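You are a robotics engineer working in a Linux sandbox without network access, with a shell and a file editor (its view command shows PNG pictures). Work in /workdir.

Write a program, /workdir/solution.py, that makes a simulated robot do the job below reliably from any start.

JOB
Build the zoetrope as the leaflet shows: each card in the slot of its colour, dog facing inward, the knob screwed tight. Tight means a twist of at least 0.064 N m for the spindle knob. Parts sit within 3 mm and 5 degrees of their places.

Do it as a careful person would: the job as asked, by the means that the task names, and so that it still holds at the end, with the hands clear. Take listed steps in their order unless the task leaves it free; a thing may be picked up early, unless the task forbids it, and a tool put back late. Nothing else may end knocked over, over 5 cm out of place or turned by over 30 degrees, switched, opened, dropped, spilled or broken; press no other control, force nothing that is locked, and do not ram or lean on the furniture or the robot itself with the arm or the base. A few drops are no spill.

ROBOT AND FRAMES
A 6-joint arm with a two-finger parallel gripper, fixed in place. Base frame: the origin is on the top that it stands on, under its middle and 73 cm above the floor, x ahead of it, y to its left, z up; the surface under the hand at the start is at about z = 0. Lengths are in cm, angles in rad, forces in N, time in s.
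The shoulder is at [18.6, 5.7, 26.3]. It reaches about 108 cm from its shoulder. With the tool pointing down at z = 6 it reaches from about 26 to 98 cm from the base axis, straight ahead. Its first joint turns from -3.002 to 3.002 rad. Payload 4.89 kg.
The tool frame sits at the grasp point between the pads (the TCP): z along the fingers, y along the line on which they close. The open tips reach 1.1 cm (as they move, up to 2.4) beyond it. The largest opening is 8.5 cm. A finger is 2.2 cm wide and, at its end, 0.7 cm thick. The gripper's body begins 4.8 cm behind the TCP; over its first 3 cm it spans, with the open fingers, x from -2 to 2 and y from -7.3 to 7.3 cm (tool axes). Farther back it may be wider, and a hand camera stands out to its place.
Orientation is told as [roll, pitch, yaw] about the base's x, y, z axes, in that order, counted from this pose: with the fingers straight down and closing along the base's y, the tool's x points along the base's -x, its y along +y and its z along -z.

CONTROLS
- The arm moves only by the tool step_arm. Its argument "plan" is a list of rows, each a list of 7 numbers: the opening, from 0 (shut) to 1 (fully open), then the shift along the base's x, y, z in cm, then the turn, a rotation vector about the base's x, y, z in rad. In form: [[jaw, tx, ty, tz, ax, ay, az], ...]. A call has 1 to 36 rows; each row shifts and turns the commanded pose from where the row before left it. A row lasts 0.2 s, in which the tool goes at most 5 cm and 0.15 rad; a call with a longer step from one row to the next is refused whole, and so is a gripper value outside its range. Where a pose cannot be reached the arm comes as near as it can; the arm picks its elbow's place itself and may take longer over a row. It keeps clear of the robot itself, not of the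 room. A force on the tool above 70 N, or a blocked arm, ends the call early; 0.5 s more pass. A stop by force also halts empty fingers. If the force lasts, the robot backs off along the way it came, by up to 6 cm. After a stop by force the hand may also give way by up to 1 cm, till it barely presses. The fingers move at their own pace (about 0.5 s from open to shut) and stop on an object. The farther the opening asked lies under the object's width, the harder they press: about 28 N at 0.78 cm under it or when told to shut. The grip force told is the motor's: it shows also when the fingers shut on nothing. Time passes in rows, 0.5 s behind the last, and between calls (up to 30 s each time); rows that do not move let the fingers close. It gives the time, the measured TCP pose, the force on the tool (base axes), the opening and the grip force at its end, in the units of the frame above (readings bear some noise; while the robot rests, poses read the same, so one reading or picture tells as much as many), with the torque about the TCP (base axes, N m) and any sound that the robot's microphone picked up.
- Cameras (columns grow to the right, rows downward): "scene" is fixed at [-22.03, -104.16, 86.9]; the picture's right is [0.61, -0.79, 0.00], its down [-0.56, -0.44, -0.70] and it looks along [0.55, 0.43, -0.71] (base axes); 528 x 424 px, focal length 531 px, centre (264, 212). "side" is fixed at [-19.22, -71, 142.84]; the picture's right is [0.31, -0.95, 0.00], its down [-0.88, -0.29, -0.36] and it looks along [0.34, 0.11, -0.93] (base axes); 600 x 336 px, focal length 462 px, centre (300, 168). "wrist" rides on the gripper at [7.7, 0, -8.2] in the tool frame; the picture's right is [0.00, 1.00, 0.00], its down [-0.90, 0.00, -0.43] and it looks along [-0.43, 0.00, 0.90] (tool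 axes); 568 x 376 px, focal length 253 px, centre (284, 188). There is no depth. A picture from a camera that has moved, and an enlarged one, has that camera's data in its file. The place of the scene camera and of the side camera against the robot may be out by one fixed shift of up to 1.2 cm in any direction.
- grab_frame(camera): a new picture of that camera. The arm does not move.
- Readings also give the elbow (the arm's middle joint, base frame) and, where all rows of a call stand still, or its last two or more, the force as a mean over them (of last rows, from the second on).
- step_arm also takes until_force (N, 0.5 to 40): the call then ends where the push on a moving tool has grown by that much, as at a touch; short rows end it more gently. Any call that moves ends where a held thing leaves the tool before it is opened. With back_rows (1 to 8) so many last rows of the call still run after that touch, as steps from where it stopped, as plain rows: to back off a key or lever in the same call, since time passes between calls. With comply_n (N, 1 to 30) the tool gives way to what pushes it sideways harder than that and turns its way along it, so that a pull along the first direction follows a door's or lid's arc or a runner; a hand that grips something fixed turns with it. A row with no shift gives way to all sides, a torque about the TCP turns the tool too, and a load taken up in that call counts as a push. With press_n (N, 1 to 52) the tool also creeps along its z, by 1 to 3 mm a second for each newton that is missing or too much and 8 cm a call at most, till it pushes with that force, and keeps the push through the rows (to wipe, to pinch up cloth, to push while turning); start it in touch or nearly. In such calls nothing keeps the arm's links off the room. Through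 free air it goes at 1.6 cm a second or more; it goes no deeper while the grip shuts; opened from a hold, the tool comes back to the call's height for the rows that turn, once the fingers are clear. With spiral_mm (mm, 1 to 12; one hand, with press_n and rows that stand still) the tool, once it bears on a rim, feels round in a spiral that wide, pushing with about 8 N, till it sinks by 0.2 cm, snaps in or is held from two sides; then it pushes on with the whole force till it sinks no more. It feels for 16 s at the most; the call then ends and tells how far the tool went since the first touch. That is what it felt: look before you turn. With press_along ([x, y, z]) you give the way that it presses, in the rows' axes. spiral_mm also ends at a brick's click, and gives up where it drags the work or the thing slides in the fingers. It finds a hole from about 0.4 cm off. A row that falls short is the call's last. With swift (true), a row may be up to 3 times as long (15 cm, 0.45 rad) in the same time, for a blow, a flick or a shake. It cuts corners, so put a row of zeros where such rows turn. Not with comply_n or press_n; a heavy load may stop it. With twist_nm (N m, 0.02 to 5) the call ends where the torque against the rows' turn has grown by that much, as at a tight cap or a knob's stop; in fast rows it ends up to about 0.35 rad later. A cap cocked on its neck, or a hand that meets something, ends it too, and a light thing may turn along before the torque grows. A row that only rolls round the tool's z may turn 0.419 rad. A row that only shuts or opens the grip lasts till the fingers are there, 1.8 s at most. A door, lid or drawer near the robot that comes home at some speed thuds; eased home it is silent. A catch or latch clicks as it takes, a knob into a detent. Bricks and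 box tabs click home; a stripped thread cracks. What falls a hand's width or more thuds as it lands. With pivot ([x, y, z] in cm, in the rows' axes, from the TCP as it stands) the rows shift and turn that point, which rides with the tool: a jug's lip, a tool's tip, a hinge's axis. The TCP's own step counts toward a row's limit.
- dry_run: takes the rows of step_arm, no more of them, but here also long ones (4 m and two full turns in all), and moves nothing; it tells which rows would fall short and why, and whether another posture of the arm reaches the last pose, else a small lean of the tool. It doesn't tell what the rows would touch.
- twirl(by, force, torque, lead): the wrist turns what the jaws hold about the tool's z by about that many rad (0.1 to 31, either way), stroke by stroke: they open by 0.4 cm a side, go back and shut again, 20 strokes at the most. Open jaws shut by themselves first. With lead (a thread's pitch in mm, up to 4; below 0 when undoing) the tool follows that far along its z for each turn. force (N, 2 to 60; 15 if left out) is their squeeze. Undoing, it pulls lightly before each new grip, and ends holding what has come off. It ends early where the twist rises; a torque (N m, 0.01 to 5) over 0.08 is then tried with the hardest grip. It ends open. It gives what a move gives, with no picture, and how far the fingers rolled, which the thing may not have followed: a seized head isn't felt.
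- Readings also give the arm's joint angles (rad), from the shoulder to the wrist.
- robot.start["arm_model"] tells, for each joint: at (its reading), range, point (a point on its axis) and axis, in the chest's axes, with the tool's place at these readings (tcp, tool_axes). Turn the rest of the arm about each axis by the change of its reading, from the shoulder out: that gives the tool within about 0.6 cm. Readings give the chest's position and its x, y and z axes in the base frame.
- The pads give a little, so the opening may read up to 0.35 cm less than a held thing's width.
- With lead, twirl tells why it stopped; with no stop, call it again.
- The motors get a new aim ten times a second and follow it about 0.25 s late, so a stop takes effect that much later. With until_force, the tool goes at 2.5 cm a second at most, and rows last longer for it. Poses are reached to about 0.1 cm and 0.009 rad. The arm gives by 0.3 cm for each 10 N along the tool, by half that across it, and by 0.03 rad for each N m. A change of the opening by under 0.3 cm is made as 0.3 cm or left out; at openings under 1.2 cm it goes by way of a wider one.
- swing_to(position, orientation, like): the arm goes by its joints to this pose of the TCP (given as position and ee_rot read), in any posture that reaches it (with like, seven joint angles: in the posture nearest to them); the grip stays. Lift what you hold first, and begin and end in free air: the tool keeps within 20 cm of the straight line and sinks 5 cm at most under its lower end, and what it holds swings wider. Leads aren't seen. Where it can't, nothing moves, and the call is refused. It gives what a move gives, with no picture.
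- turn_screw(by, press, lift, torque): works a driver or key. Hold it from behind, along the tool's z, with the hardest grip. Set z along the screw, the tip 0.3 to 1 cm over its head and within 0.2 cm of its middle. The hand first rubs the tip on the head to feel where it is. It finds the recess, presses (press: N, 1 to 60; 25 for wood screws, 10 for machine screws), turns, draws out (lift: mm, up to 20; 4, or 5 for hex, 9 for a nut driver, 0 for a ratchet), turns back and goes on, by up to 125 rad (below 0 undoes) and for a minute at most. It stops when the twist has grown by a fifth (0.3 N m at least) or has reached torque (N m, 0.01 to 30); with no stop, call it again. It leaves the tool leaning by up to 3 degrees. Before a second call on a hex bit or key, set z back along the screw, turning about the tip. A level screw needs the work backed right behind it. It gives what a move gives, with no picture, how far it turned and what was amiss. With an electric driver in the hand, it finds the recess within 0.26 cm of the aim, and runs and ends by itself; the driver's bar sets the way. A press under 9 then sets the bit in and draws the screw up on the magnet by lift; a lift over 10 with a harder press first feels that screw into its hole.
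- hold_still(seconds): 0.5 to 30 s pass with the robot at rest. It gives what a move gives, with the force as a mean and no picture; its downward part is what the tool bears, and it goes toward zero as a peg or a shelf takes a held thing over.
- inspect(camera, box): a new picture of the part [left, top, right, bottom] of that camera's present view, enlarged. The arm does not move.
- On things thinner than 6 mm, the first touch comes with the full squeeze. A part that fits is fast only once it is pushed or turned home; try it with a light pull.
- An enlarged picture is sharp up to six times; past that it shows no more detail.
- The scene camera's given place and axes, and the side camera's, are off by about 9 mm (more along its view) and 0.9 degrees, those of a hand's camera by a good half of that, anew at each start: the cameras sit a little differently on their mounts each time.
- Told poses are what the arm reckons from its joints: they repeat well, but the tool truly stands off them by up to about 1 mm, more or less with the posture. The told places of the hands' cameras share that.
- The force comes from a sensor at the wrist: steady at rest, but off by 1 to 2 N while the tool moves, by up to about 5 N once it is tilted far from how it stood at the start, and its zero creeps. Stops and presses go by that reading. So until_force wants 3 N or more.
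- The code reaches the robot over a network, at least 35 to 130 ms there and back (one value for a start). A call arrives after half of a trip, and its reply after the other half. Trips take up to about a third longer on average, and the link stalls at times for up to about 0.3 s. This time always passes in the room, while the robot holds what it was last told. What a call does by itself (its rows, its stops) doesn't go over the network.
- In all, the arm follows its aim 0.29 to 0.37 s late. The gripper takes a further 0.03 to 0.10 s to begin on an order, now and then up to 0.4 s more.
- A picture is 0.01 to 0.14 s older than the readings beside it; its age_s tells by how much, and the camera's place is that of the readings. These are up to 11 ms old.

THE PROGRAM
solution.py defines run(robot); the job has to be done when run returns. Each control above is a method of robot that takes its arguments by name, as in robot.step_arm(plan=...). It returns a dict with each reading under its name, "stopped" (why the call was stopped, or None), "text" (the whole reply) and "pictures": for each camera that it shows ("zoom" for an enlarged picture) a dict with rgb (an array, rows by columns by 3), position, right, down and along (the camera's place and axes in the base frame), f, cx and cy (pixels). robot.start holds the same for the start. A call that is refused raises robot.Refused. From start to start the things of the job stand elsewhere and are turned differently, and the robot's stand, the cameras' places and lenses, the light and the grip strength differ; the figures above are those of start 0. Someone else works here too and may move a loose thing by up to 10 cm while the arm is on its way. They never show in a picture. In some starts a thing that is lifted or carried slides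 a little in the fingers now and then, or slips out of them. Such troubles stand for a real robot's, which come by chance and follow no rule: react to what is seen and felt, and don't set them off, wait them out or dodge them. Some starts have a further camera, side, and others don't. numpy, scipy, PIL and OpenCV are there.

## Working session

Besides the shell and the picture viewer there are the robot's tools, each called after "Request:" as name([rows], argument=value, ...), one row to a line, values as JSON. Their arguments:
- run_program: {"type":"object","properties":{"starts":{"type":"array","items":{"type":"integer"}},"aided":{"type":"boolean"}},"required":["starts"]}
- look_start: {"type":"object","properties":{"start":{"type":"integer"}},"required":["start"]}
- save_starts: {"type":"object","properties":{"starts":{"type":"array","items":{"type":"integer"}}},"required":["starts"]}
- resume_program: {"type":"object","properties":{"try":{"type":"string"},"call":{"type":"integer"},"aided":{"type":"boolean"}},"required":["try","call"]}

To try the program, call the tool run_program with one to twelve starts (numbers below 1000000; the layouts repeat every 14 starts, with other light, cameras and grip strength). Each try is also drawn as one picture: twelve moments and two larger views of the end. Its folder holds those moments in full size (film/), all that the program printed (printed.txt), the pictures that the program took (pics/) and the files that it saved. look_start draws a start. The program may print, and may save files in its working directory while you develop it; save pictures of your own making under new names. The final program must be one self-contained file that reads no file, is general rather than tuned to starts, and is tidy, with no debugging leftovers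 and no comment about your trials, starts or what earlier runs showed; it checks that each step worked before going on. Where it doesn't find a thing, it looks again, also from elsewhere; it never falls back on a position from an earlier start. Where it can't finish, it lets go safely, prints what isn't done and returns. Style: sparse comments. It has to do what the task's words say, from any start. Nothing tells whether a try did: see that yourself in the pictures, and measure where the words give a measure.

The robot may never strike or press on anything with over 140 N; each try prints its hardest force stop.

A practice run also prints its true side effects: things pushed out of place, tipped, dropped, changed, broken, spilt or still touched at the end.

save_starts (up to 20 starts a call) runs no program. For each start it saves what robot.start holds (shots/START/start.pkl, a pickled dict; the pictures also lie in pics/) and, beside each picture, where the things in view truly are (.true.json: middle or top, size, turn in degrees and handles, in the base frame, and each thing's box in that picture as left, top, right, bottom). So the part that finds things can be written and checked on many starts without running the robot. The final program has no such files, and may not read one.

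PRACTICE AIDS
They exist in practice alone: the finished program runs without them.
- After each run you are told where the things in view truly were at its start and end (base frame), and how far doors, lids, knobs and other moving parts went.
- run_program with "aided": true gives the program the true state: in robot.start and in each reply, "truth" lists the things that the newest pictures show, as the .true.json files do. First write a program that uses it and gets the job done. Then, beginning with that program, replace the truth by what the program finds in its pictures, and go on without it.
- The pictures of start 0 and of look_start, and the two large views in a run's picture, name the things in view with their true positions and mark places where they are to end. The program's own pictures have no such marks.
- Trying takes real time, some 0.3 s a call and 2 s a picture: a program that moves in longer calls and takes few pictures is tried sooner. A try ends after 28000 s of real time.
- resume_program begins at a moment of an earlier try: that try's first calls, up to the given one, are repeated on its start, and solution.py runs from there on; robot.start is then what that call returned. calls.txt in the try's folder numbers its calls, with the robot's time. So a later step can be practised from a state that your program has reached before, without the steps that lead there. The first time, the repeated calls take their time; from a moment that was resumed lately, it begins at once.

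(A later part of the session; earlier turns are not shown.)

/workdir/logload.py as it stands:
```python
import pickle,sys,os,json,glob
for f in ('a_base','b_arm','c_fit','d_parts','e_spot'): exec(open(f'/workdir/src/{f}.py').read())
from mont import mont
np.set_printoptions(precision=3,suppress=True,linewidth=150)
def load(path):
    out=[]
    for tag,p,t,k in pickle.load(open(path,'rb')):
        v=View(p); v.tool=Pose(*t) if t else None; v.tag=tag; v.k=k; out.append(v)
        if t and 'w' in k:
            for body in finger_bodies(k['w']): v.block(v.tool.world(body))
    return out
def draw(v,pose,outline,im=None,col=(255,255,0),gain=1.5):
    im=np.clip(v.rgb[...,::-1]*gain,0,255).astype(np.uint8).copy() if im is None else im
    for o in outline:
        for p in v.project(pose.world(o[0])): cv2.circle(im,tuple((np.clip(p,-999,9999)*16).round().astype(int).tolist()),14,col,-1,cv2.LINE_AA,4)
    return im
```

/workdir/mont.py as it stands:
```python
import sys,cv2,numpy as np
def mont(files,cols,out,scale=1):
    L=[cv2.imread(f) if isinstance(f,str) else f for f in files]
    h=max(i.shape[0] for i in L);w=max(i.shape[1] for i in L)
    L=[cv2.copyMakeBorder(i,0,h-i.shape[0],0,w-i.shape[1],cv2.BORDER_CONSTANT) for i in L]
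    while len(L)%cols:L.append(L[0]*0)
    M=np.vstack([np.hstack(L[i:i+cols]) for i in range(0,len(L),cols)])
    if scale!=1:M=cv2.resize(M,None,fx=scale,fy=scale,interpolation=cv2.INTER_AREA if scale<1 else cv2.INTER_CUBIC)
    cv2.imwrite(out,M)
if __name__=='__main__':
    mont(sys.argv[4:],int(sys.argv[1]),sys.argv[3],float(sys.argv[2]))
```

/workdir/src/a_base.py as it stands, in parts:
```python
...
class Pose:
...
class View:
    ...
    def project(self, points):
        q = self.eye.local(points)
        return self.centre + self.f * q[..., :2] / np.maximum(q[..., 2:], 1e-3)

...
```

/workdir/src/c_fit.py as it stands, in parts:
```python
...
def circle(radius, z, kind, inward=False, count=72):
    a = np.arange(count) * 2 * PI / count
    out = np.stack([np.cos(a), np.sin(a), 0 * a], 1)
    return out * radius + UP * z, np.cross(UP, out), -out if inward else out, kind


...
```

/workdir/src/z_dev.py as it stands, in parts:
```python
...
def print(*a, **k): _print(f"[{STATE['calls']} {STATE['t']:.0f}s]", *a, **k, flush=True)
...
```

Request:
run_program(starts=[4,0,1,2,3,5], aided=true)

```text
start 4: the program ran to its end; ended at 1068 s after 746 calls; force stops 0; side effects: none; picture: runs/018_start4/film.png
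truly, at the start (base frame, cm): zoetrope foot middle [56.7, -14.7, 4.1], turned -78.0 degrees; picture card middle [40.8, -1.5, 5.5], turned -21.0 degrees; picture card middle [71.3, -23.8, 5.5], turned -29.0 degrees; picture card middle [35.0, 6.0, 5.5], turned -21.0 degrees; picture card middle [80.7, -23.3, 5.5], turned -29.0 degrees; picture card middle [33.3, 1.3, 5.5], turned -21.0 degrees; picture card middle [73.7, -19.4, 5.5], turned -29.0 degrees; picture card middle [78.3, -27.7, 5.5], turned -29.0 degrees; picture card middle [42.5, 3.2, 5.5], turned -21.0 degrees; slotted turntable middle [89.4, -44.3, 1.4], turned -74.0 degrees; rim ring middle [23.7, 15.5, 0.7], turned 52.0 degrees; bearing collar middle [71.9, -11.2, 0.9], turned -49.0 degrees; nylon washer middle [56.8, -37.2, 2.3], turned 135.0 degrees; nylon washer middle [60.8, -41.1, 2.3], turned 135.0 degrees; spindle knob middle [50.0, 10.5, 1.2], turned 114.0 degrees; peg block middle [58.8, -39.2, 1.3], turned -45.0 degrees
truly, at the end (base frame, cm): zoetrope foot middle [56.6, -14.8, 4.1], turned -80.0 degrees; picture card middle [62.0, -10.7, 8.6], turned -53.0 degrees; picture card middle [63.4, -15.7, 8.6], turned -98.0 degrees; picture card middle [60.7, -20.2, 8.6], turned -143.0 degrees; picture card middle [55.6, -21.5, 8.6], turned 172.0 degrees; picture card middle [51.2, -18.9, 8.6], turned 127.0 degrees; picture card middle [49.9, -13.8, 8.6], turned 82.0 degrees; picture card middle [52.6, -9.3, 8.6], turned 37.0 degrees; picture card middle [57.5, -8.0, 8.6], turned -8.0 degrees; slotted turntable middle [56.6, -14.8, 5.5], turned -53.0 degrees; rim ring middle [56.6, -14.8, 12.3], turned 67.0 degrees; bearing collar middle [56.6, -14.7, 2.9], turned -127.0 degrees;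 nylon washer middle [56.6, -14.7, 3.9], turned 152.0 degrees; nylon washer middle [56.6, -14.8, 7.0], turned 153.0 degrees; spindle knob middle [56.6, -14.8, 8.5], turned -165.0 degrees; card rack middle [76.0, -23.5, 1.5], turned -29.0 degrees
-0.9  0.2]
[653 948s]      lower 5.4 True 5.36 [-0.7 -0.2  0. ]
[654 951s]      lower 4.49 True 4.69 [-1.  -0.5  3.9]
[659 956s]      fit sector_shape [ 56.65 -14.82   4.12] q=1.00
[660 956s]      fit band_shape [52.6  -9.46  4.78] q=0.95
[660 956s]    card check 6 [0.   0.07 0.06] 0.95 6
[660 956s]  > set_card 7
[663 960s]    located pink card [42.49  3.09  1.6 ] 159
[671 966s]      fit <lambda> [42.55  3.14  8.41] q=0.97
[671 966s]      fit <lambda> [42.55  3.14  8.41] q=0.97
[671 966s]      fit <lambda> [42.55  3.14  8.41] q=0.97
[675 970s]  > take pink card [42.55  3.14  1.61] [42.55  3.14  9.83]
[686 985s]      fit <lambda> [42.59  3.05 20.19] q=0.84
[686 985s]      hold change [-0.08 -0.02  0.22] [0.   0.26 0.  ] w 0.28
[686 985s]      truth picture card [-0.06  0.06  0.18] tilt 0 mine 0.3
[689 989s]      fit sector_shape [ 56.66 -14.77   4.15] q=1.00
[690 989s]      fit <lambda> [ 62.64 -15.39  20.59] q=0.89
[690 989s]      hold change [ 0.02  0.   -0.09] [-0.   -0.15 -0.  ] w 0.28
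[690 989s]      truth picture card [-0.05  0.04  0.1 ] tilt 0 mine 0.2
[698 1002s]      lower 6.7 True 6.55 [-0.6 -1.2 -0.1]
[705 1012s]      lower 5.4 True 5.37 [ 0.2 -1.1 -0.6]
[706 1014s]      lower 4.5 True 4.49 [-0.4 -1.  -0.5]
[711 1020s]      fit sector_shape [ 56.62 -14.79   4.14] q=1.00
[712 1020s]      fit band_shape [57.56 -8.11  4.79] q=0.95
[712 1020s]    card check 7 [0.04 0.05 0.05] 0.95 7
[712 1020s]  > set_ring
[714 1022s]      fit sector_shape [ 56.62 -14.8    4.12] q=1.00
[717 1026s]    located ring [23.87 15.31  0.  ] 0
[718 1026s]    grip (array([28.93, 20.36,  2.59]), -1.06, array([0., 0.]))
[721 1031s]      fit ring_shape [23.74 15.58  0.  ] q=0.80
[721 1031s]  > take ring [23.74 15.58  0.  ] [28.8  20.63  2.59]
[730 1044s]      fit <lambda> [28.72 20.54 14.67] q=0.79
[730 1044s]      hold change [-0.05 -0.09  0.01] [ 0.68 -0.9  -0.  ] w 1.8
[730 1044s]      truth rim ring [0.1  0.06 0.07] tilt 0 mine 1.1
[734 1050s]      fit <lambda> [60.38 -8.45 14.77] q=0.78
[734 1050s]      hold change [-0.02 -0.03  0.04] [ 2.51 -3.57  0.11] w 1.77
[734 1050s]      truth rim ring [0.08 0.11 0.08] tilt 3 mine 4.7
[741 1062s]    ! ['stopped in row 24: the force on the tool changed by as much as was ask'] [60.38, -8.76, 14.47] F [-0.5, -1.6, -1.0] w 1.77
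[741 1062s]      lower 11.15 False 11.39 [-0.5 -1.6 -1. ]
[741 1062s] ring at 11.39288010874301
[745 1067s]      fit sector_shape [ 56.62 -14.75   4.13] q=0.97
[745 1067s] The zoetrope is built.
[746 1068s] cpu 15

start 0: the program ran to its end; ended at 1179 s after 961 calls; force stops 0; side effects: none; picture: runs/018_start0/film.png
truly, at the start (base frame, cm): zoetrope foot middle [30.5, -55.3, 4.1], turned 112.0 degrees; picture card middle [34.9, -38.5, 5.5], turned -89.0 degrees; picture card middle [39.6, -68.7, 5.5], turned -90.0 degrees; picture card middle [39.7, -30.4, 5.5], turned -89.0 degrees; picture card middle [44.6, -76.7, 5.5], turned -90.0 degrees; picture card middle [34.7, -30.5, 5.5], turned -89.0 degrees; picture card middle [44.6, -68.7, 5.5], turned -90.0 degrees; picture card middle [39.6, -76.7, 5.5], turned -90.0 degrees; picture card middle [39.9, -38.4, 5.5], turned -89.0 degrees; slotted turntable middle [37.5, -93.0, 1.4], turned 8.0 degrees; rim ring middle [33.5, -13.5, 0.7], turned 114.0 degrees; bearing collar middle [17.6, -33.8, 0.9], turned -31.0 degrees; nylon washer middle [24.6, -74.5, 2.3], turned 55.0 degrees; nylon washer middle [21.4, -79.1, 2.3], turned 55.0 degrees; spindle knob middle [42.9, -60.7, 1.2], turned -108.0 degrees; card rack middle [37.3, -34.5, 1.5], turned -89.0 degrees
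truly, at the end (base frame, cm): zoetrope foot middle [29.6, -63.5, 4.1], turned 111.0 degrees; picture card middle [29.0, -56.8, 8.6], turned 5.0 degrees; picture card middle [35.5, -59.6, 9.3], turned -41.0 degrees; picture card middle [39.7, -30.4, 5.5], turned -89.0 degrees; picture card middle [44.6, -76.7, 5.5], turned -90.0 degrees; picture card middle [34.7, -30.5, 5.5], turned -89.0 degrees; picture card middle [44.6, -68.7, 5.5], turned -90.0 degrees; picture card middle [39.6, -76.7, 5.5], turned -90.0 degrees; picture card middle [39.9, -38.4, 5.5], turned -89.0 degrees; slotted turntable middle [29.6, -63.5, 5.5], turned 5.0 degrees; rim ring middle [33.5, -13.5, 0.7], turned 114.0 degrees; nylon washer middle [29.6, -63.5, 7.1], turned 92.0 degrees; spindle knob middle [29.6, -63.5, 8.5], turned 72.0 degrees; card rack middle [42.1, -72.7, 1.5], turned -90.0 degrees; peg block middle [23.0, -76.8, 1.3], turned -125.0 degrees; leaflet middle [58.1, -58.7, 13.3], turned -91.0 degrees
ure card [-0.23  0.33  0.99] tilt 1 mine 1.0
[471 673s]      lower 6.7 True 6.69 [0.3 1.1 0.1]
[473 678s]      lower 5.4 True 5.42 [0.1 0.7 0.3]
[474 680s]    ! ['stopped in row 10: the force on the tool changed by as much as was ask'] [33.57, -58.06, 14.21] F [0.0, 0.8, 2.6] w 0.27
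[474 680s]      lower 4.42 False 4.95 [0.  0.8 2.6]
[478 685s]      fit sector_shape [ 29.54 -63.55   4.1 ] q=1.00
[479 685s]      fit band_shape [ 33.92 -58.36   4.7 ] q=0.00
[479 685s]    card check 1 [0. 0. 0.] 0.0 5
[481 686s]      fit sector_shape [ 29.55 -63.54   4.08] q=0.99
[482 686s]      fit band_shape [ 33.94 -58.35   4.68] q=0.00
[482 686s]    card check 1 [0. 0. 0.] 0.0 5
[482 686s]  > set_card 1
[482 686s]  > search orange card
[501 708s]  > survey
[558 758s]  > search orange card
[579 782s]  > survey
[647 857s] Trouble with the orange card: the orange card is nowhere to be seen
[647 857s]  > recover
[652 864s]      fit sector_shape [ 29.54 -63.55   4.08] q=0.99
[653 864s]      fit band_shape [ 33.92 -58.36   4.68] q=0.00
[653 864s]    card check 1 [0. 0. 0.] 0.0 5
[655 866s]      fit sector_shape [ 29.55 -63.57   4.09] q=0.99
[656 866s]      fit band_shape [ 33.93 -58.38   4.69] q=0.00
[656 866s]    card check 1 [0. 0. 0.] 0.0 5
[656 866s]  > set_card 1
[656 866s]  > search orange card
[677 888s]  > survey
[745 963s] Trouble with the orange card: the orange card is nowhere to be seen
[745 963s]  > recover
[750 970s]      fit sector_shape [ 29.58 -63.55   4.08] q=0.99
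[751 970s]      fit band_shape [ 33.96 -58.36   4.68] q=0.00
[751 970s]    card check 1 [0. 0. 0.] 0.0 5
[753 972s]      fit sector_shape [ 29.58 -63.55   4.08] q=0.99
[754 972s]      fit band_shape [ 33.96 -58.36   4.68] q=0.00
[754 972s]    card check 1 [0. 0. 0.] 0.0 5
[754 972s]  > set_card 1
[754 972s]  > search orange card
[775 993s]  > survey
[862 1067s]  > search orange card
[883 1092s]  > survey
[951 1167s] Trouble with the orange card: the orange card is nowhere to be seen
[951 1167s]  > recover
[956 1176s]      fit sector_shape [ 29.56 -63.54   4.09] q=0.99
[957 1176s]      fit band_shape [ 33.94 -58.35   4.69] q=0.00
[957 1176s]    card check 1 [0. 0. 0.] 0.0 5
[959 1177s]      fit sector_shape [ 29.55 -63.55   4.09] q=0.99
[960 1177s]      fit band_shape [ 33.92 -58.36   4.69] q=0.00
[960 1177s]    card check 1 [0. 0. 0.] 0.0 5
[960 1177s] Not done: the orange card, the yellow card, the green card, the teal card, the blue card, the purple card, the pink card, the ring
[961 1179s] cpu 26

start 1: the program ran to its end; ended at 1140 s after 823 calls; force stops 0; side effects: none; picture: runs/018_start1/film.png
truly, at the start (base frame, cm): zoetrope foot middle [29.4, -48.2, 4.1], turned -11.0 degrees; picture card middle [24.7, -33.7, 5.5], turned -78.0 degrees; picture card middle [29.6, -64.4, 5.5], turned -77.0 degrees; picture card middle [27.9, -24.9, 5.5], turned -78.0 degrees; picture card middle [36.2, -71.0, 5.5], turned -77.0 degrees; picture card middle [23.0, -25.9, 5.5], turned -78.0 degrees; picture card middle [34.4, -63.2, 5.5], turned -77.0 degrees; picture card middle [31.4, -72.2, 5.5], turned -77.0 degrees; picture card middle [29.6, -32.7, 5.5], turned -78.0 degrees; slotted turntable middle [43.8, -89.9, 1.4], turned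 -118.0 degrees; rim ring middle [28.8, -7.1, 0.7], turned 178.0 degrees; bearing collar middle [45.5, -57.6, 0.9], turned -47.0 degrees; nylon washer middle [18.6, -66.2, 2.3], turned 102.0 degrees; nylon washer middle [19.8, -71.7, 2.3], turned 102.0 degrees; spindle knob middle [15.2, -59.5, 1.2], turned -63.0 degrees; card rack middle [26.3, -29.3, 1.5], turned -78.0 degrees
truly, at the end (base frame, cm): zoetrope foot middle [29.5, -48.2, 4.1], turned -13.0 degrees; picture card middle [36.3, -49.0, 8.6], turned -96.0 degrees; picture card middle [33.7, -53.5, 8.6], turned -141.0 degrees; picture card middle [28.7, -54.9, 8.6], turned 174.0 degrees; picture card middle [22.9, -50.9, 9.3], turned 128.0 degrees; picture card middle [23.0, -25.9, 5.5], turned -78.0 degrees; picture card middle [34.4, -63.3, 5.5], turned -77.0 degrees; picture card middle [31.3, -72.2, 5.5], turned -77.0 degrees; picture card middle [29.6, -32.7, 5.5], turned -78.0 degrees; slotted turntable middle [29.5, -48.2, 5.5], turned -96.0 degrees; rim ring middle [28.8, -7.1, 0.7], turned 178.0 degrees; nylon washer middle [29.5, -48.2, 7.1], turned 113.0 degrees; spindle knob middle [29.5, -48.2, 8.5], turned 96.0 degrees; card rack middle [26.3, -29.3, 1.5], turned -78.0 degrees; card rack middle [32.9, -67.7, 1.5], turned -77.0 degrees; peg block middle [19.2, -69.0, 1.3], turned -78.0 degrees
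lambda> [ 25.55 -42.65  21.17] q=1.00
[530 786s]      hold change [-0.04 -0.    0.13] [0.  0.2 0. ] w 0.29
[530 786s]      truth picture card [ 0.27 -0.47  0.96] tilt 2 mine 0.4
[538 799s]      lower 6.7 True 6.75 [ 0.  -0.7  0.2]
[545 808s]      lower 5.4 True 5.33 [ 0.  -0.4  0.2]
[546 811s]    ! ['stopped in row 9: the force on the tool changed by as much as was aske'] [24.43, -52.88, 14.2] F [0.0, -0.6, 1.8] w 0.29
[546 811s]      lower 4.44 False 4.95 [ 0.  -0.6  1.8]
[550 820s]      fit sector_shape [ 29.52 -48.17   4.09] q=1.00
[551 820s]      fit band_shape [ 24.17 -52.36   4.69] q=0.00
[551 820s]    card check 3 [0. 0. 0.] 0.0 5
[553 825s]      fit sector_shape [ 29.47 -48.22   4.09] q=1.00
[554 825s]      fit band_shape [ 24.13 -52.41   4.69] q=0.00
[554 825s]    card check 3 [0. 0. 0.] 0.0 5
[554 825s]  > set_card 3
[554 825s]  > search green card
[567 841s]  > survey
[633 916s] Trouble with the green card: the green card is nowhere to be seen
[633 916s]  > recover
[638 923s]      fit sector_shape [ 29.54 -48.19   4.08] q=1.00
[639 923s]      fit band_shape [ 24.2  -52.39   4.68] q=0.00
[639 923s]    card check 3 [0. 0. 0.] 0.0 5
[641 929s]      fit sector_shape [ 29.48 -48.22   4.1 ] q=1.00
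[642 929s]      fit band_shape [ 24.13 -52.4    4.7 ] q=0.00
[642 929s]    card check 3 [0. 0. 0.] 0.0 5
[642 929s]  > set_card 3
[642 929s]  > search green card
[657 946s]  > survey
[723 1021s] Trouble with the green card: the green card is nowhere to be seen
[723 1021s]  > recover
[728 1028s]      fit sector_shape [ 29.54 -48.18   4.08] q=1.00
[729 1028s]      fit band_shape [ 24.2  -52.37   4.68] q=0.00
[729 1028s]    card check 3 [0. 0. 0.] 0.0 5
[731 1034s]      fit sector_shape [ 29.49 -48.21   4.08] q=1.00
[732 1034s]      fit band_shape [ 24.15 -52.4    4.68] q=0.00
[732 1034s]    card check 3 [0. 0. 0.] 0.0 5
[732 1034s]  > set_card 3
[732 1034s]  > search green card
[747 1051s]  > survey
[813 1126s] Trouble with the green card: the green card is nowhere to be seen
[813 1126s]  > recover
[818 1133s]      fit sector_shape [ 29.53 -48.18   4.08] q=1.00
[819 1133s]      fit band_shape [ 24.19 -52.37   4.68] q=0.00
[819 1133s]    card check 3 [0. 0. 0.] 0.0 5
[821 1139s]      fit sector_shape [ 29.48 -48.21   4.08] q=1.00
[822 1139s]      fit band_shape [ 24.14 -52.4    4.68] q=0.00
[822 1139s]    card check 3 [0. 0. 0.] 0.0 5
[822 1139s] Not done: the green card, the teal card, the blue card, the purple card, the pink card, the ring
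[823 1140s] cpu 21

start 2: the program ran to its end; ended at 1121 s after 839 calls; force stops 0; side effects: none; picture: runs/018_start2/film.png
truly, at the start (base frame, cm): zoetrope foot middle [51.8, -19.1, 4.1], turned -39.0 degrees; picture card middle [49.6, -0.8, 5.5], turned -59.0 degrees; picture card middle [68.0, -24.5, 5.5], turned -39.0 degrees; picture card middle [49.8, 8.6, 5.5], turned -59.0 degrees; picture card middle [77.4, -25.7, 5.5], turned -39.0 degrees; picture card middle [45.5, 6.1, 5.5], turned -59.0 degrees; picture card middle [71.1, -20.6, 5.5], turned -39.0 degrees; picture card middle [74.2, -29.6, 5.5], turned -39.0 degrees; picture card middle [53.9, 1.8, 5.5], turned -59.0 degrees; slotted turntable middle [90.3, -39.2, 1.4], turned 166.0 degrees; rim ring middle [29.2, 17.0, 0.7], turned 136.0 degrees; bearing collar middle [57.4, -5.3, 0.9], turned -129.0 degrees; nylon washer middle [44.4, -35.2, 2.3], turned 154.0 degrees; nylon washer middle [49.4, -37.6, 2.3], turned 154.0 degrees; spindle knob middle [63.8, -13.0, 1.2], turned 37.0 degrees; peg block middle [46.9, -36.4, 1.3], turned -26.0 degrees
truly, at the end (base frame, cm): zoetrope foot middle [51.8, -19.0, 4.1], turned -41.0 degrees; picture card middle [48.6, -25.0, 8.6], turned 151.0 degrees; picture card middle [45.0, -20.2, 9.1], turned 107.0 degrees; picture card middle [49.8, 8.7, 5.5], turned -59.0 degrees; picture card middle [77.4, -25.7, 5.5], turned -39.0 degrees; picture card middle [45.5, 6.1, 5.5], turned -59.0 degrees; picture card middle [71.1, -20.6, 5.5], turned -39.0 degrees; picture card middle [74.2, -29.6, 5.5], turned -39.0 degrees; picture card middle [53.9, 1.8, 5.5], turned -59.0 degrees; slotted turntable middle [51.8,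 -19.0, 5.5], turned 151.0 degrees; rim ring middle [29.2, 17.0, 0.7], turned 136.0 degrees; spindle knob middle [51.8, -19.0, 8.5], turned 137.0 degrees; card rack middle [49.7, 3.9, 1.5], turned -59.0 degrees; peg block middle [46.9, -36.4, 1.3], turned -26.0 degrees; leaflet middle [76.4, 4.7, 13.3], turned -46.0 degrees; card rack middle [72.7, -25.1, 1.5], turned -39.0 degrees
ower 5.4 True 5.46 [0.  0.  0.9]
[374 576s]    ! ['stopped in row 11: the force on the tool changed by as much as was ask'] [45.49, -21.45, 14.19] F [-0.1, 0.5, 2.2] w 0.29
[374 576s]      lower 4.44 False 4.81 [-0.1  0.5  2.2]
[378 584s]      fit sector_shape [ 51.78 -19.01   4.08] q=1.00
[379 584s]      fit band_shape [ 45.27 -20.92   4.68] q=0.00
[379 584s]    card check 1 [0. 0. 0.] 0.0 1
[382 591s]      fit sector_shape [ 51.79 -18.97   4.08] q=1.00
[383 591s]      fit band_shape [ 45.27 -20.88   4.68] q=0.00
[383 591s]    card check 1 [0. 0. 0.] 0.0 1
[383 591s]  > set_card 1
[383 591s]  > search orange card
[401 612s]  > survey
[461 688s] Trouble with the orange card: the orange card is nowhere to be seen
[461 688s]  > recover
[466 695s]      fit sector_shape [ 51.82 -19.02   4.08] q=1.00
[467 695s]      fit band_shape [ 45.3  -20.93   4.68] q=0.00
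[467 695s]    card check 1 [0. 0. 0.] 0.0 1
[469 701s]      fit sector_shape [ 51.76 -18.95   4.07] q=1.00
[470 701s]      fit band_shape [ 45.12 -20.9    4.69] q=0.07
[470 701s]    card check 1 [ 0.01 -0.13  0.02] 0.07 1
[470 701s]  > set_card 1
[470 701s]  > search orange card
[488 722s]  > survey
[564 795s]  > search orange card
[566 795s]    lift 0.2325000000000017
[585 821s]  > survey
[645 898s] Trouble with the orange card: the orange card is nowhere to be seen
[645 898s]  > recover
[650 905s]      fit sector_shape [ 51.82 -19.02   4.09] q=1.00
[651 905s]      fit band_shape [ 45.3  -20.92   4.69] q=0.00
[651 905s]    card check 1 [0. 0. 0.] 0.0 1
[653 910s]      fit sector_shape [ 51.78 -18.97   4.09] q=1.00
[654 910s]      fit band_shape [ 45.16 -20.95   4.7 ] q=0.11
[654 910s]    card check 1 [ 0.04 -0.12  0.01] 0.11 1
[654 910s]  > set_card 1
[654 910s]  > search orange card
[672 931s]  > survey
[748 1005s]  > search orange card
[750 1005s]    lift 0.24286044552270525
[769 1030s]  > survey
[829 1107s] Trouble with the orange card: the orange card is nowhere to be seen
[829 1107s]  > recover
[834 1114s]      fit sector_shape [ 51.81 -19.02   4.09] q=1.00
[835 1114s]      fit band_shape [ 45.29 -20.93   4.69] q=0.00
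[835 1114s]    card check 1 [0. 0. 0.] 0.0 1
[837 1120s]      fit sector_shape [ 51.79 -18.95   4.08] q=1.00
[838 1120s]      fit band_shape [ 45.17 -20.95   4.69] q=0.07
[838 1120s]    card check 1 [ 0.05 -0.12  0.01] 0.07 1
[838 1120s] Not done: the orange card, the yellow card, the green card, the teal card, the blue card, the purple card, the pink card, the ring
[839 1121s] cpu 26

start 3: the program ran to its end; ended at 1483 s after 1084 calls; force stops 0; side effects: none; picture: runs/018_start3/film.png
truly, at the start (base frame, cm): zoetrope foot middle [12.8, -57.1, 4.1], turned 100.0 degrees; picture card middle [32.7, -44.8, 5.5], turned -97.0 degrees; picture card middle [32.0, -72.7, 5.5], turned -77.0 degrees; picture card middle [38.6, -37.4, 5.5], turned -97.0 degrees; picture card middle [38.7, -79.3, 5.5], turned -77.0 degrees; picture card middle [33.6, -36.8, 5.5], turned -97.0 degrees; picture card middle [36.9, -71.6, 5.5], turned -77.0 degrees; picture card middle [33.8, -80.5, 5.5], turned -77.0 degrees; picture card middle [37.7, -45.4, 5.5], turned -97.0 degrees; slotted turntable middle [15.7, -91.9, 1.4], turned 37.0 degrees; rim ring middle [42.8, -17.2, 0.7], turned 55.0 degrees; bearing collar middle [32.7, -58.7, 0.9], turned -113.0 degrees; nylon washer middle [21.3, -69.5, 2.3], turned 75.0 degrees; nylon washer middle [19.8, -74.9, 2.3], turned 75.0 degrees; spindle knob middle [25.0, -38.0, 1.2], turned -55.0 degrees; card rack middle [35.6, -41.1, 1.5], turned -97.0 degrees
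truly, at the end (base frame, cm): zoetrope foot middle [13.0, -57.1, 4.1], turned 96.0 degrees; picture card middle [32.5, -47.1, 5.5], turned -97.0 degrees; picture card middle [32.0, -72.7, 5.5], turned -77.0 degrees; picture card middle [38.6, -37.4, 5.5], turned -97.0 degrees; picture card middle [38.7, -79.3, 5.5], turned -77.0 degrees; picture card middle [33.6, -36.8, 5.5], turned -97.0 degrees; picture card middle [36.9, -71.6, 5.5], turned -77.0 degrees; picture card middle [33.8, -80.5, 5.5], turned -77.0 degrees; picture card middle [37.7, -45.4, 5.5], turned -97.0 degrees; slotted turntable middle [13.0, -57.1, 5.5], turned 28.0 degrees; rim ring middle [42.8, -17.2, 0.7], turned 55.0 degrees; spindle knob middle [13.0, -57.1, 8.5], turned 24.0 degrees; peg block middle [20.6, -72.2, 1.3], turned -105.0 degrees; card rack middle [35.6, -41.1, 1.5], turned -97.0 degrees; card rack middle [35.3, -76.0, 1.5], turned -77.0 degrees; leaflet middle [55.9, -52.4, 13.3], turned -85.0 degrees
 0 [0. 0. 0.] 0.0 5
[353 593s]  > set_card 0
[359 600s]  > search red card
[380 624s]  > survey
[400 650s]  > search red card
[421 673s]  > survey
[441 699s]  > search red card
[462 722s]  > survey
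[482 748s]  > search red card
[503 772s]  > survey
[523 797s]  > search red card
[544 821s]  > survey
[564 847s] Trouble with the red card: the red card is not where it seemed to be
[564 847s]  > recover
[569 854s]      fit sector_shape [ 12.94 -57.22   4.08] q=1.00
[570 854s]      fit band_shape [  9.78 -51.22   4.68] q=0.00
[570 854s]    card check 0 [0. 0. 0.] 0.0 5
[572 861s]      fit sector_shape [ 12.95 -57.23   4.12] q=1.00
[573 861s]      fit band_shape [  9.8  -51.22   4.72] q=0.00
[573 861s]    card check 0 [0. 0. 0.] 0.0 5
[573 861s]  > set_card 0
[573 861s]  > search red card
[594 886s]  > survey
[614 912s]  > search red card
[635 935s]  > survey
[655 960s]  > search red card
[676 983s]  > survey
[696 1009s]  > search red card
[717 1032s]  > survey
[737 1057s]  > search red card
[758 1081s]  > survey
[778 1106s]  > search red card
[799 1130s]  > survey
[819 1156s] Trouble with the red card: the red card is not where it seemed to be
[819 1156s]  > recover
[824 1164s]      fit sector_shape [ 12.96 -57.24   4.12] q=1.00
[825 1164s]      fit band_shape [  9.81 -51.23   4.72] q=0.00
[825 1164s]    card check 0 [0. 0. 0.] 0.0 5
[827 1170s]      fit sector_shape [ 12.95 -57.24   4.11] q=1.00
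[828 1170s]      fit band_shape [  9.79 -51.23   4.71] q=0.00
[828 1170s]    card check 0 [0. 0. 0.] 0.0 5
[828 1170s]  > set_card 0
[828 1170s]  > search red card
[849 1195s]  > survey
[869 1221s]  > search red card
[890 1244s]  > survey
[910 1270s]  > search red card
[931 1293s]  > survey
[951 1319s]  > search red card
[972 1342s]  > survey
[992 1368s]  > search red card
[1013 1392s]  > survey
[1033 1418s]  > search red card
[1054 1441s]  > survey
[1074 1467s] Trouble with the red card: the red card is not where it seemed to be
[1074 1467s]  > recover
[1079 1475s]      fit sector_shape [ 12.95 -57.25   4.1 ] q=1.00
[1080 1475s]      fit band_shape [  9.8  -51.24   4.7 ] q=0.00
[1080 1475s]    card check 0 [0. 0. 0.] 0.0 5
[1082 1481s]      fit sector_shape [ 12.96 -57.22   4.1 ] q=1.00
[1083 1481s]      fit band_shape [  9.8  -51.21   4.7 ] q=0.00
[1083 1481s]    card check 0 [0. 0. 0.] 0.0 5
[1083 1481s] Not done: the red card, the orange card, the yellow card, the green card, the teal card, the blue card, the purple card, the pink card, the ring
[1084 1483s] cpu 43

start 5: the program ran to its end; ended at 819 s after 563 calls; force stops 0; side effects: none; picture: runs/018_start5/film.png
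truly, at the start (base frame, cm): zoetrope foot middle [16.0, -54.8, 4.1], turned -55.0 degrees; picture card middle [29.3, -42.8, 5.5], turned -93.0 degrees; picture card middle [29.8, -70.2, 5.5], turned -93.0 degrees; picture card middle [34.7, -35.1, 5.5], turned -93.0 degrees; picture card middle [34.4, -78.4, 5.5], turned -93.0 degrees; picture card middle [29.7, -34.8, 5.5], turned -93.0 degrees; picture card middle [34.8, -70.4, 5.5], turned -93.0 degrees; picture card middle [29.5, -78.2, 5.5], turned -93.0 degrees; picture card middle [34.3, -43.1, 5.5], turned -93.0 degrees; slotted turntable middle [14.7, -96.6, 1.4], turned -53.0 degrees; rim ring middle [31.8, -17.6, 0.7], turned -143.0 degrees; bearing collar middle [31.0, -62.7, 0.9], turned 107.0 degrees; nylon washer middle [21.4, -72.4, 2.3], turned 93.0 degrees; nylon washer middle [21.7, -78.0, 2.3], turned 93.0 degrees; spindle knob middle [31.7, -53.6, 1.2], turned -14.0 degrees; card rack middle [32.0, -39.0, 1.5], turned -93.0 degrees
truly, at the end (base frame, cm): zoetrope foot middle [16.0, -54.8, 4.1], turned -59.0 degrees; picture card middle [29.3, -42.9, 6.1], turned -91.0 degrees; picture card middle [29.8, -70.2, 5.5], turned -93.0 degrees; picture card middle [34.5, -35.0, 5.5], turned -92.0 degrees; picture card middle [34.4, -78.4, 5.5], turned -93.0 degrees; picture card middle [29.5, -34.8, 5.5], turned -92.0 degrees; picture card middle [34.8, -70.4, 5.5], turned -93.0 degrees; picture card middle [29.5, -78.2, 5.5], turned -93.0 degrees; picture card middle [34.2, -43.0, 5.5], turned -92.0 degrees; slotted turntable middle [15.9, -54.9, 5.5], turned -41.0 degrees; rim ring middle [31.8, -17.6, 0.7], turned -143.0 degrees; bearing collar middle [15.9, -54.9, 2.9], turned 89.0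 degrees; nylon washer middle [15.9, -54.9, 4.0], turned 61.0 degrees; nylon washer middle [15.9, -54.9, 7.1], turned 35.0 degrees; spindle knob middle [16.0, -54.8, 8.5], turned -18.0 degrees; peg block middle [21.5, -75.2, 1.3], turned -87.0 degrees
96  20.38] q=0.60
[475 705s]      hold change [-0.14 -0.04  0.51] [ 0.    1.67 -0.  ] w 0.28
[475 705s]      truth picture card [0.13 0.23 0.52] tilt 17 mine 18.9
[478 709s]      fit sector_shape [ 15.74 -54.99   4.11] q=1.00
[478 709s]  > refind_foot
[483 714s]      fit sector_shape [ 15.73 -54.99   4.1 ] q=1.00
[483 714s]  > refind_foot
[488 720s]      fit sector_shape [ 15.74 -54.99   4.1 ] q=1.00
[488 720s]  > refind_foot
[491 723s] Trouble with the red card: the foot is not to be made out
[491 723s]  > recover
[496 738s]      lower 2.06 True 2.03 [0.7 0.5 0.4]
[501 745s]      fit sector_shape [ 15.8  -54.91   4.08] q=1.00
[502 745s]      fit band_shape [ 20.2  -49.73   4.68] q=0.00
[502 745s]    card check 0 [0. 0. 0.] 0.0 5
[504 746s]      fit sector_shape [ 15.82 -54.9    4.08] q=1.00
[505 746s]      fit band_shape [ 20.21 -49.73   4.68] q=0.00
[505 746s]    card check 0 [0. 0. 0.] 0.0 5
[505 746s]  > set_card 0
[508 749s]    located red card [ 29.36 -43.76   1.6 ] 83
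[516 755s]      fit <lambda> [ 29.08 -43.97   8.37] q=0.48
[516 755s]      fit <lambda> [ 29.28 -43.79   8.42] q=0.47
[516 755s]      fit <lambda> [ 29.19 -43.85   8.86] q=0.86
[520 760s]  > take red card [ 29.17 -41.71   2.4 ] [ 29.15 -43.53  10.33]
[530 774s]      fit <lambda> [ 29.14 -43.75  20.76] q=0.57
[530 774s]      hold change [-0.13 -0.05  0.23] [0.   0.59 0.  ] w 0.28
[530 774s]      truth picture card [0.13 0.11 0.24] tilt 18 mine 19.1
[533 778s]      fit sector_shape [ 15.73 -55.     4.09] q=1.00
[533 778s]  > refind_foot
[538 783s]      fit sector_shape [ 15.73 -55.02   4.1 ] q=1.00
[538 783s]  > refind_foot
[543 788s]      fit sector_shape [ 15.71 -55.01   4.1 ] q=1.00
[543 788s]  > refind_foot
[546 791s] Trouble with the red card: the foot is not to be made out
[546 791s]  > recover
[553 809s]    ! ['stopped in row 24: the force on the tool changed by as much as was ask'] [29.12, -43.36, 10.47] F [0.9, 0.6, 1.0] w 0.28
[553 809s]      lower 2.1 False 2.22 [0.9 0.6 1. ]
[558 816s]      fit sector_shape [ 15.8  -54.9    4.09] q=1.00
[559 816s]      fit band_shape [ 20.2  -49.72   4.69] q=0.00
[559 816s]    card check 0 [0. 0. 0.] 0.0 5
[561 817s]      fit sector_shape [ 15.82 -54.89   4.09] q=1.00
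[562 817s]      fit band_shape [ 20.21 -49.72   4.69] q=0.00
[562 817s]    card check 0 [0. 0. 0.] 0.0 5
[562 817s] Not done: the red card, the orange card, the yellow card, the green card, the teal card, the blue card, the purple card, the pink card, the ring
[563 819s] cpu 10
```

```bash
cd /workdir; p(){ awk -v a=$2 -v b=$3 '{n=substr($1,2)+0; if(n>=a&&n<=b)print}' runs/$1/printed.txt | cut -c1-150; }; p 018_start0 435 474; echo; p 018_start1 510 546; echo; p 018_start2 340 374;echo;  p 018_start3 300 353; echo; p 018_start5 315 372 | grep -v "fit \|card check"
```

```text
[435 629s]      fit band_shape [ 28.94 -56.96   4.66] q=0.95
[435 629s]    card check 0 [0.04 0.16 0.  ] 0.95 0
[435 629s]  > set_card 1
[438 632s]    located orange card [ 39.53 -68.74   1.6 ] 92
[440 632s]    lift 3.040000534057617
[448 641s]      fit <lambda> [ 39.59 -68.72   8.43] q=0.97
[448 641s]      fit <lambda> [ 39.59 -68.72   8.43] q=0.97
[448 641s]      fit <lambda> [ 39.59 -68.72   8.43] q=0.98
[452 646s]  > take orange card [ 39.58 -68.73   1.63] [ 39.58 -68.72   9.85]
[463 661s]      fit <lambda> [ 39.64 -68.92  19.88] q=0.87
[463 661s]      hold change [-0.17  0.    0.55] [-0.    0.73  0.  ] w 0.27
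[463 661s]      truth picture card [-0.02  0.2   0.55] tilt 0 mine 0.7
[466 665s]      fit sector_shape [ 29.58 -63.6    4.07] q=1.00
[467 665s]      fit <lambda> [ 34.38 -68.09  20.49] q=0.87
[467 665s]      hold change [-0.13 -0.02  0.49] [-0.    0.92  0.  ] w 0.27
[467 665s]      truth picture card [-0.23  0.33  0.99] tilt 1 mine 1.0
[471 673s]      lower 6.7 True 6.69 [0.3 1.1 0.1]
[473 678s]      lower 5.4 True 5.42 [0.1 0.7 0.3]
[474 680s]    ! ['stopped in row 10: the force on the tool changed by as much as was ask'] [33.57, -58.06, 14.21] F [0.0, 0.8, 2.6] w 0.27
[474 680s]      lower 4.42 False 4.95 [0.  0.8 2.6]

[510 758s]      fit sector_shape [ 29.48 -48.2    4.08] q=1.00
[511 758s]      fit <lambda> [ 25.63 -42.63  21.22] q=1.00
[511 758s]      hold change [ 0.01 -0.    0.01] [0.   0.15 0.  ] w 0.29
[511 758s]      truth picture card [ 0.26 -0.4   0.9 ] tilt 2 mine 0.2
[519 772s]      lower 6.7 True 6.77 [-0.1 -0.9  0. ]
[525 780s]      lower 5.4 True 5.3 [-0.1 -0.7  0. ]
[526 782s]    ! ['stopped in row 8: the force on the tool changed by as much as was aske'] [24.41, -52.76, 14.21] F [0.0, -0.8, 1.3] w 0.29
[526 782s]      lower 4.43 False 5.09 [ 0.  -0.8  1.3]
[526 782s]   the green card stopped 0.4 cm above its seat
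[529 786s]      fit sector_shape [ 29.47 -48.19   4.09] q=1.00
[530 786s]      fit <lambda> [ 25.55 -42.65  21.17] q=1.00
[530 786s]      hold change [-0.04 -0.    0.13] [0.  0.2 0. ] w 0.29
[530 786s]      truth picture card [ 0.27 -0.47  0.96] tilt 2 mine 0.4
[538 799s]      lower 6.7 True 6.75 [ 0.  -0.7  0.2]
[545 808s]      lower 5.4 True 5.33 [ 0.  -0.4  0.2]
[546 811s]    ! ['stopped in row 9: the force on the tool changed by as much as was aske'] [24.43, -52.88, 14.2] F [0.0, -0.6, 1.8] w 0.29
[546 811s]      lower 4.44 False 4.95 [ 0.  -0.6  1.8]

[342 529s]      fit sector_shape [ 51.8  -19.     4.08] q=1.00
[343 529s]      fit <lambda> [ 50.24 -12.34  20.54] q=1.00
[343 529s]      hold change [-0.12 -0.01  0.26] [-0.    0.16 -0.  ] w 0.29
[343 529s]      truth picture card [ 0.14 -0.29  0.61] tilt 1 mine 0.4
[351 542s]      lower 6.7 True 6.71 [0.2 0.  0.5]
[358 551s]      lower 5.4 True 5.37 [0.1 0.3 1.1]
[359 553s]    ! ['stopped in row 7: the force on the tool changed by as much as was aske'] [45.38, -21.14, 14.06] F [0.2, -0.1, 2.1] w 0.29
[359 553s]      lower 4.43 False 5.25 [ 0.2 -0.1  2.1]
[359 553s]   the orange card stopped 0.6 cm above its seat
[362 556s]      fit sector_shape [ 51.79 -19.     4.09] q=1.00
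[363 556s]      fit <lambda> [ 50.16 -12.4   20.43] q=0.96
[363 556s]      hold change [ 0.05 -0.    0.58] [ 0.   2.5 -0. ] w 0.29
[363 556s]      truth picture card [ 0.18 -0.42  1.19] tilt 1 mine 2.6
[371 568s]      lower 6.7 True 6.75 [-0.5  0.1  0.3]
[373 573s]      lower 5.4 True 5.46 [0.  0.  0.9]
[374 576s]    ! ['stopped in row 11: the force on the tool changed by as much as was ask'] [45.49, -21.45, 14.19] F [-0.1, 0.5, 2.2] w 0.29
[374 576s]      lower 4.44 False 4.81 [-0.1  0.5  2.2]

[302 508s]      fit sector_shape [ 12.96 -57.21   4.12] q=1.00
[303 508s]      fit <lambda> [ 17.56 -54.41  20.89] q=0.87
[303 508s]      hold change [ 0.01 -0.   -0.  ] [ 0.    0.11 -0.  ] w 0.29
[303 508s]      truth picture card [-0.16 -0.09  0.59] tilt 1 mine 0.1
[311 522s]      lower 6.7 True 6.74 [-0.6 -0.4  0. ]
[318 532s]      lower 5.4 True 5.37 [ 0.  -0.1  0.7]
[319 534s]    ! ['stopped in row 7: the force on the tool changed by as much as was aske'] [9.38, -51.49, 14.1] F [-1.2, -0.1, 2.7] w 0.29
[319 534s]      lower 4.47 False 5.32 [-1.2 -0.1  2.7]
[319 534s]   the red card stopped 0.6 cm above its seat
[322 537s]      fit sector_shape [ 12.97 -57.26   4.13] q=1.00
[323 537s]      fit <lambda> [ 17.68 -54.43  20.83] q=0.87
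[323 537s]      hold change [-0.03  0.01  0.11] [ 0.    0.18 -0.  ] w 0.29
[323 537s]      truth picture card [-0.27 -0.13  0.75] tilt 1 mine 0.5
[331 551s]      lower 6.7 True 6.73 [-0.6 -0.1  0.1]
[333 555s]      lower 5.4 True 5.48 [-0.5 -0.3  0.1]
[334 558s]    ! ['stopped in row 9: the force on the tool changed by as much as was aske'] [9.42, -51.6, 14.07] F [-0.4, 0.1, 1.4] w 0.29
[334 558s]      lower 4.48 False 5.18 [-0.4  0.1  1.4]
[334 558s]   the red card stopped 0.4 cm above its seat
[334 558s] Trouble with the red card: the red card does not go in
[334 558s]  > recover
[344 580s]    ! ['stopped in row 16: the force on the tool changed by as much as was ask'] [32.77, -44.48, 11.1] F [-0.3, 0.0, 0.1] w 0.29
[344 580s]      lower 1.25 False 2.21 [-0.3  0.   0.1]
[349 587s]      fit sector_shape [ 12.93 -57.25   4.1 ] q=1.00
[350 587s]      fit band_shape [  9.77 -51.24   4.7 ] q=0.00
[350 587s]    card check 0 [0. 0. 0.] 0.0 5
[352 593s]      fit sector_shape [ 12.96 -57.23   4.09] q=1.00
[353 593s]      fit band_shape [  9.79 -51.23   4.69] q=0.00
[353 593s]    card check 0 [0. 0. 0.] 0.0 5
[353 593s]  > set_card 0

[317 501s]      hold change [-0.23 -0.03  0.52] [-0.    0.68  0.  ] w 0.28
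[317 501s]      truth picture card [0.08 0.18 0.56] tilt 0 mine 0.7
[321 504s]      hold change [ 0.04  0.   -0.15] [ 0.   -0.14  0.  ] w 0.28
[321 504s]      truth picture card [-0.    0.09  0.38] tilt 1 mine 0.2
[329 517s]      lower 6.7 True 6.7 [0.3 0.2 0.5]
[336 528s]      lower 5.4 True 5.54 [-0.2 -0.3  1.9]
[337 529s]    ! ['stopped in row 5: the force on the tool changed by as much as was aske'] [20.12, -49.58, 14.13] F [-0.1, 0.1, 2.0] w 0.28
[337 529s]      lower 4.46 False 5.52 [-0.1  0.1  2. ]
[337 529s]   the red card stopped 0.8 cm above its seat
[341 532s]      hold change [ 0.05 -0.01 -0.15] [-0.   -0.22 -0.  ] w 0.28
[341 532s]      truth picture card [-0.03  0.12  0.18] tilt 1 mine 0.3
[345 541s]      lower 6.7 True 6.7 [0.3 0.3 0.2]
[352 551s]    ! ['stopped in row 13: the force on the tool changed by as much as was ask'] [20.11, -49.63, 14.14] F [-0.3, 0.7, 2.2] w 0.28
[352 551s]      lower 5.4 False 5.69 [-0.3  0.7  2.2]
[352 551s]   the red card stopped 1.0 cm above its seat
[356 554s]      hold change [-0.07  0.01  0.26] [0.   0.44 0.  ] w 0.28
[356 554s]      truth picture card [-0.09  0.1   0.52] tilt 1 mine 0.3
[364 567s]      lower 6.7 True 6.68 [0.  0.6 0.7]
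[371 577s]      lower 5.4 True 5.44 [0.3 0.3 1.3]
[372 578s]    ! ['stopped in row 5: the force on the tool changed by as much as was aske'] [19.93, -49.57, 14.13] F [0.3, 0.2, 2.2] w 0.28
[372 578s]      lower 4.45 False 5.42 [0.3 0.2 2.2]
[372 578s]   the red card stopped 0.7 cm above its seat
[372 578s] Trouble with the red card: the red card does not go in
[372 578s]  > recover
```

```bash
cd /workdir; python - <<'EOF'
from logload import *
ims=[]
for r,cs in (('018_start0',(463,467)),('018_start1',(511,530)),('018_start2',(343,363)),('018_start3',(303,)),('018_start5',(317,356))):
    V=load(f'runs/{r}/log.pkl')
    for c in cs:
        v=min(V,key=lambda v:abs(v.k['call']-c))
        raw=np.clip(v.rgb[...,::-1]*1.6,0,255).astype(np.uint8)
        im=raw.copy()
        P=v.tool*Pose(*v.k['held']); pts=v.k['fits'][0][1]
        for p in v.project(pts): cv2.circle(im,tuple((p*16).round().astype(int).tolist()),10,(255,255,0),-1,cv2.LINE_AA,4)
        u=int(v.project(P.at)[0])
        ims.append(np.hstack([raw[:,u-25:u+25],im[:,u-25:u+25]])); print(v.rgb.shape,v.f,Pose(*v.k['held0']).at,Pose(*v.k['held']).at)
mont(ims,9,'/tmp/a.png',2)
EOF
```

```text
(376, 568, 3) 569.8 [-0.016  0.     8.237] [-0.183  0.001  8.784]
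(376, 568, 3) 591.1 [-0.183  0.001  8.784] [-0.314 -0.015  9.277]
(376, 568, 3) 556.5 [-0.319 -0.001  9.123] [-0.31  -0.002  9.137]
(376, 568, 3) 557.2 [-0.31  -0.002  9.137] [-0.354 -0.004  9.264]
(376, 568, 3) 583.8 [-0.029  0.024  8.556] [-0.147  0.019  8.815]
(376, 568, 3) 594.8 [-0.147  0.019  8.815] [-0.101  0.014  9.4  ]
(376, 568, 3) 480.6 [-0.274  0.023  8.782] [-0.262  0.023  8.781]
(376, 568, 3) 546.6 [ 0.043 -0.     8.238] [-0.188 -0.026  8.755]
(376, 568, 3) 555.0 [-0.102 -0.034  8.454] [-0.176 -0.023  8.712]
```

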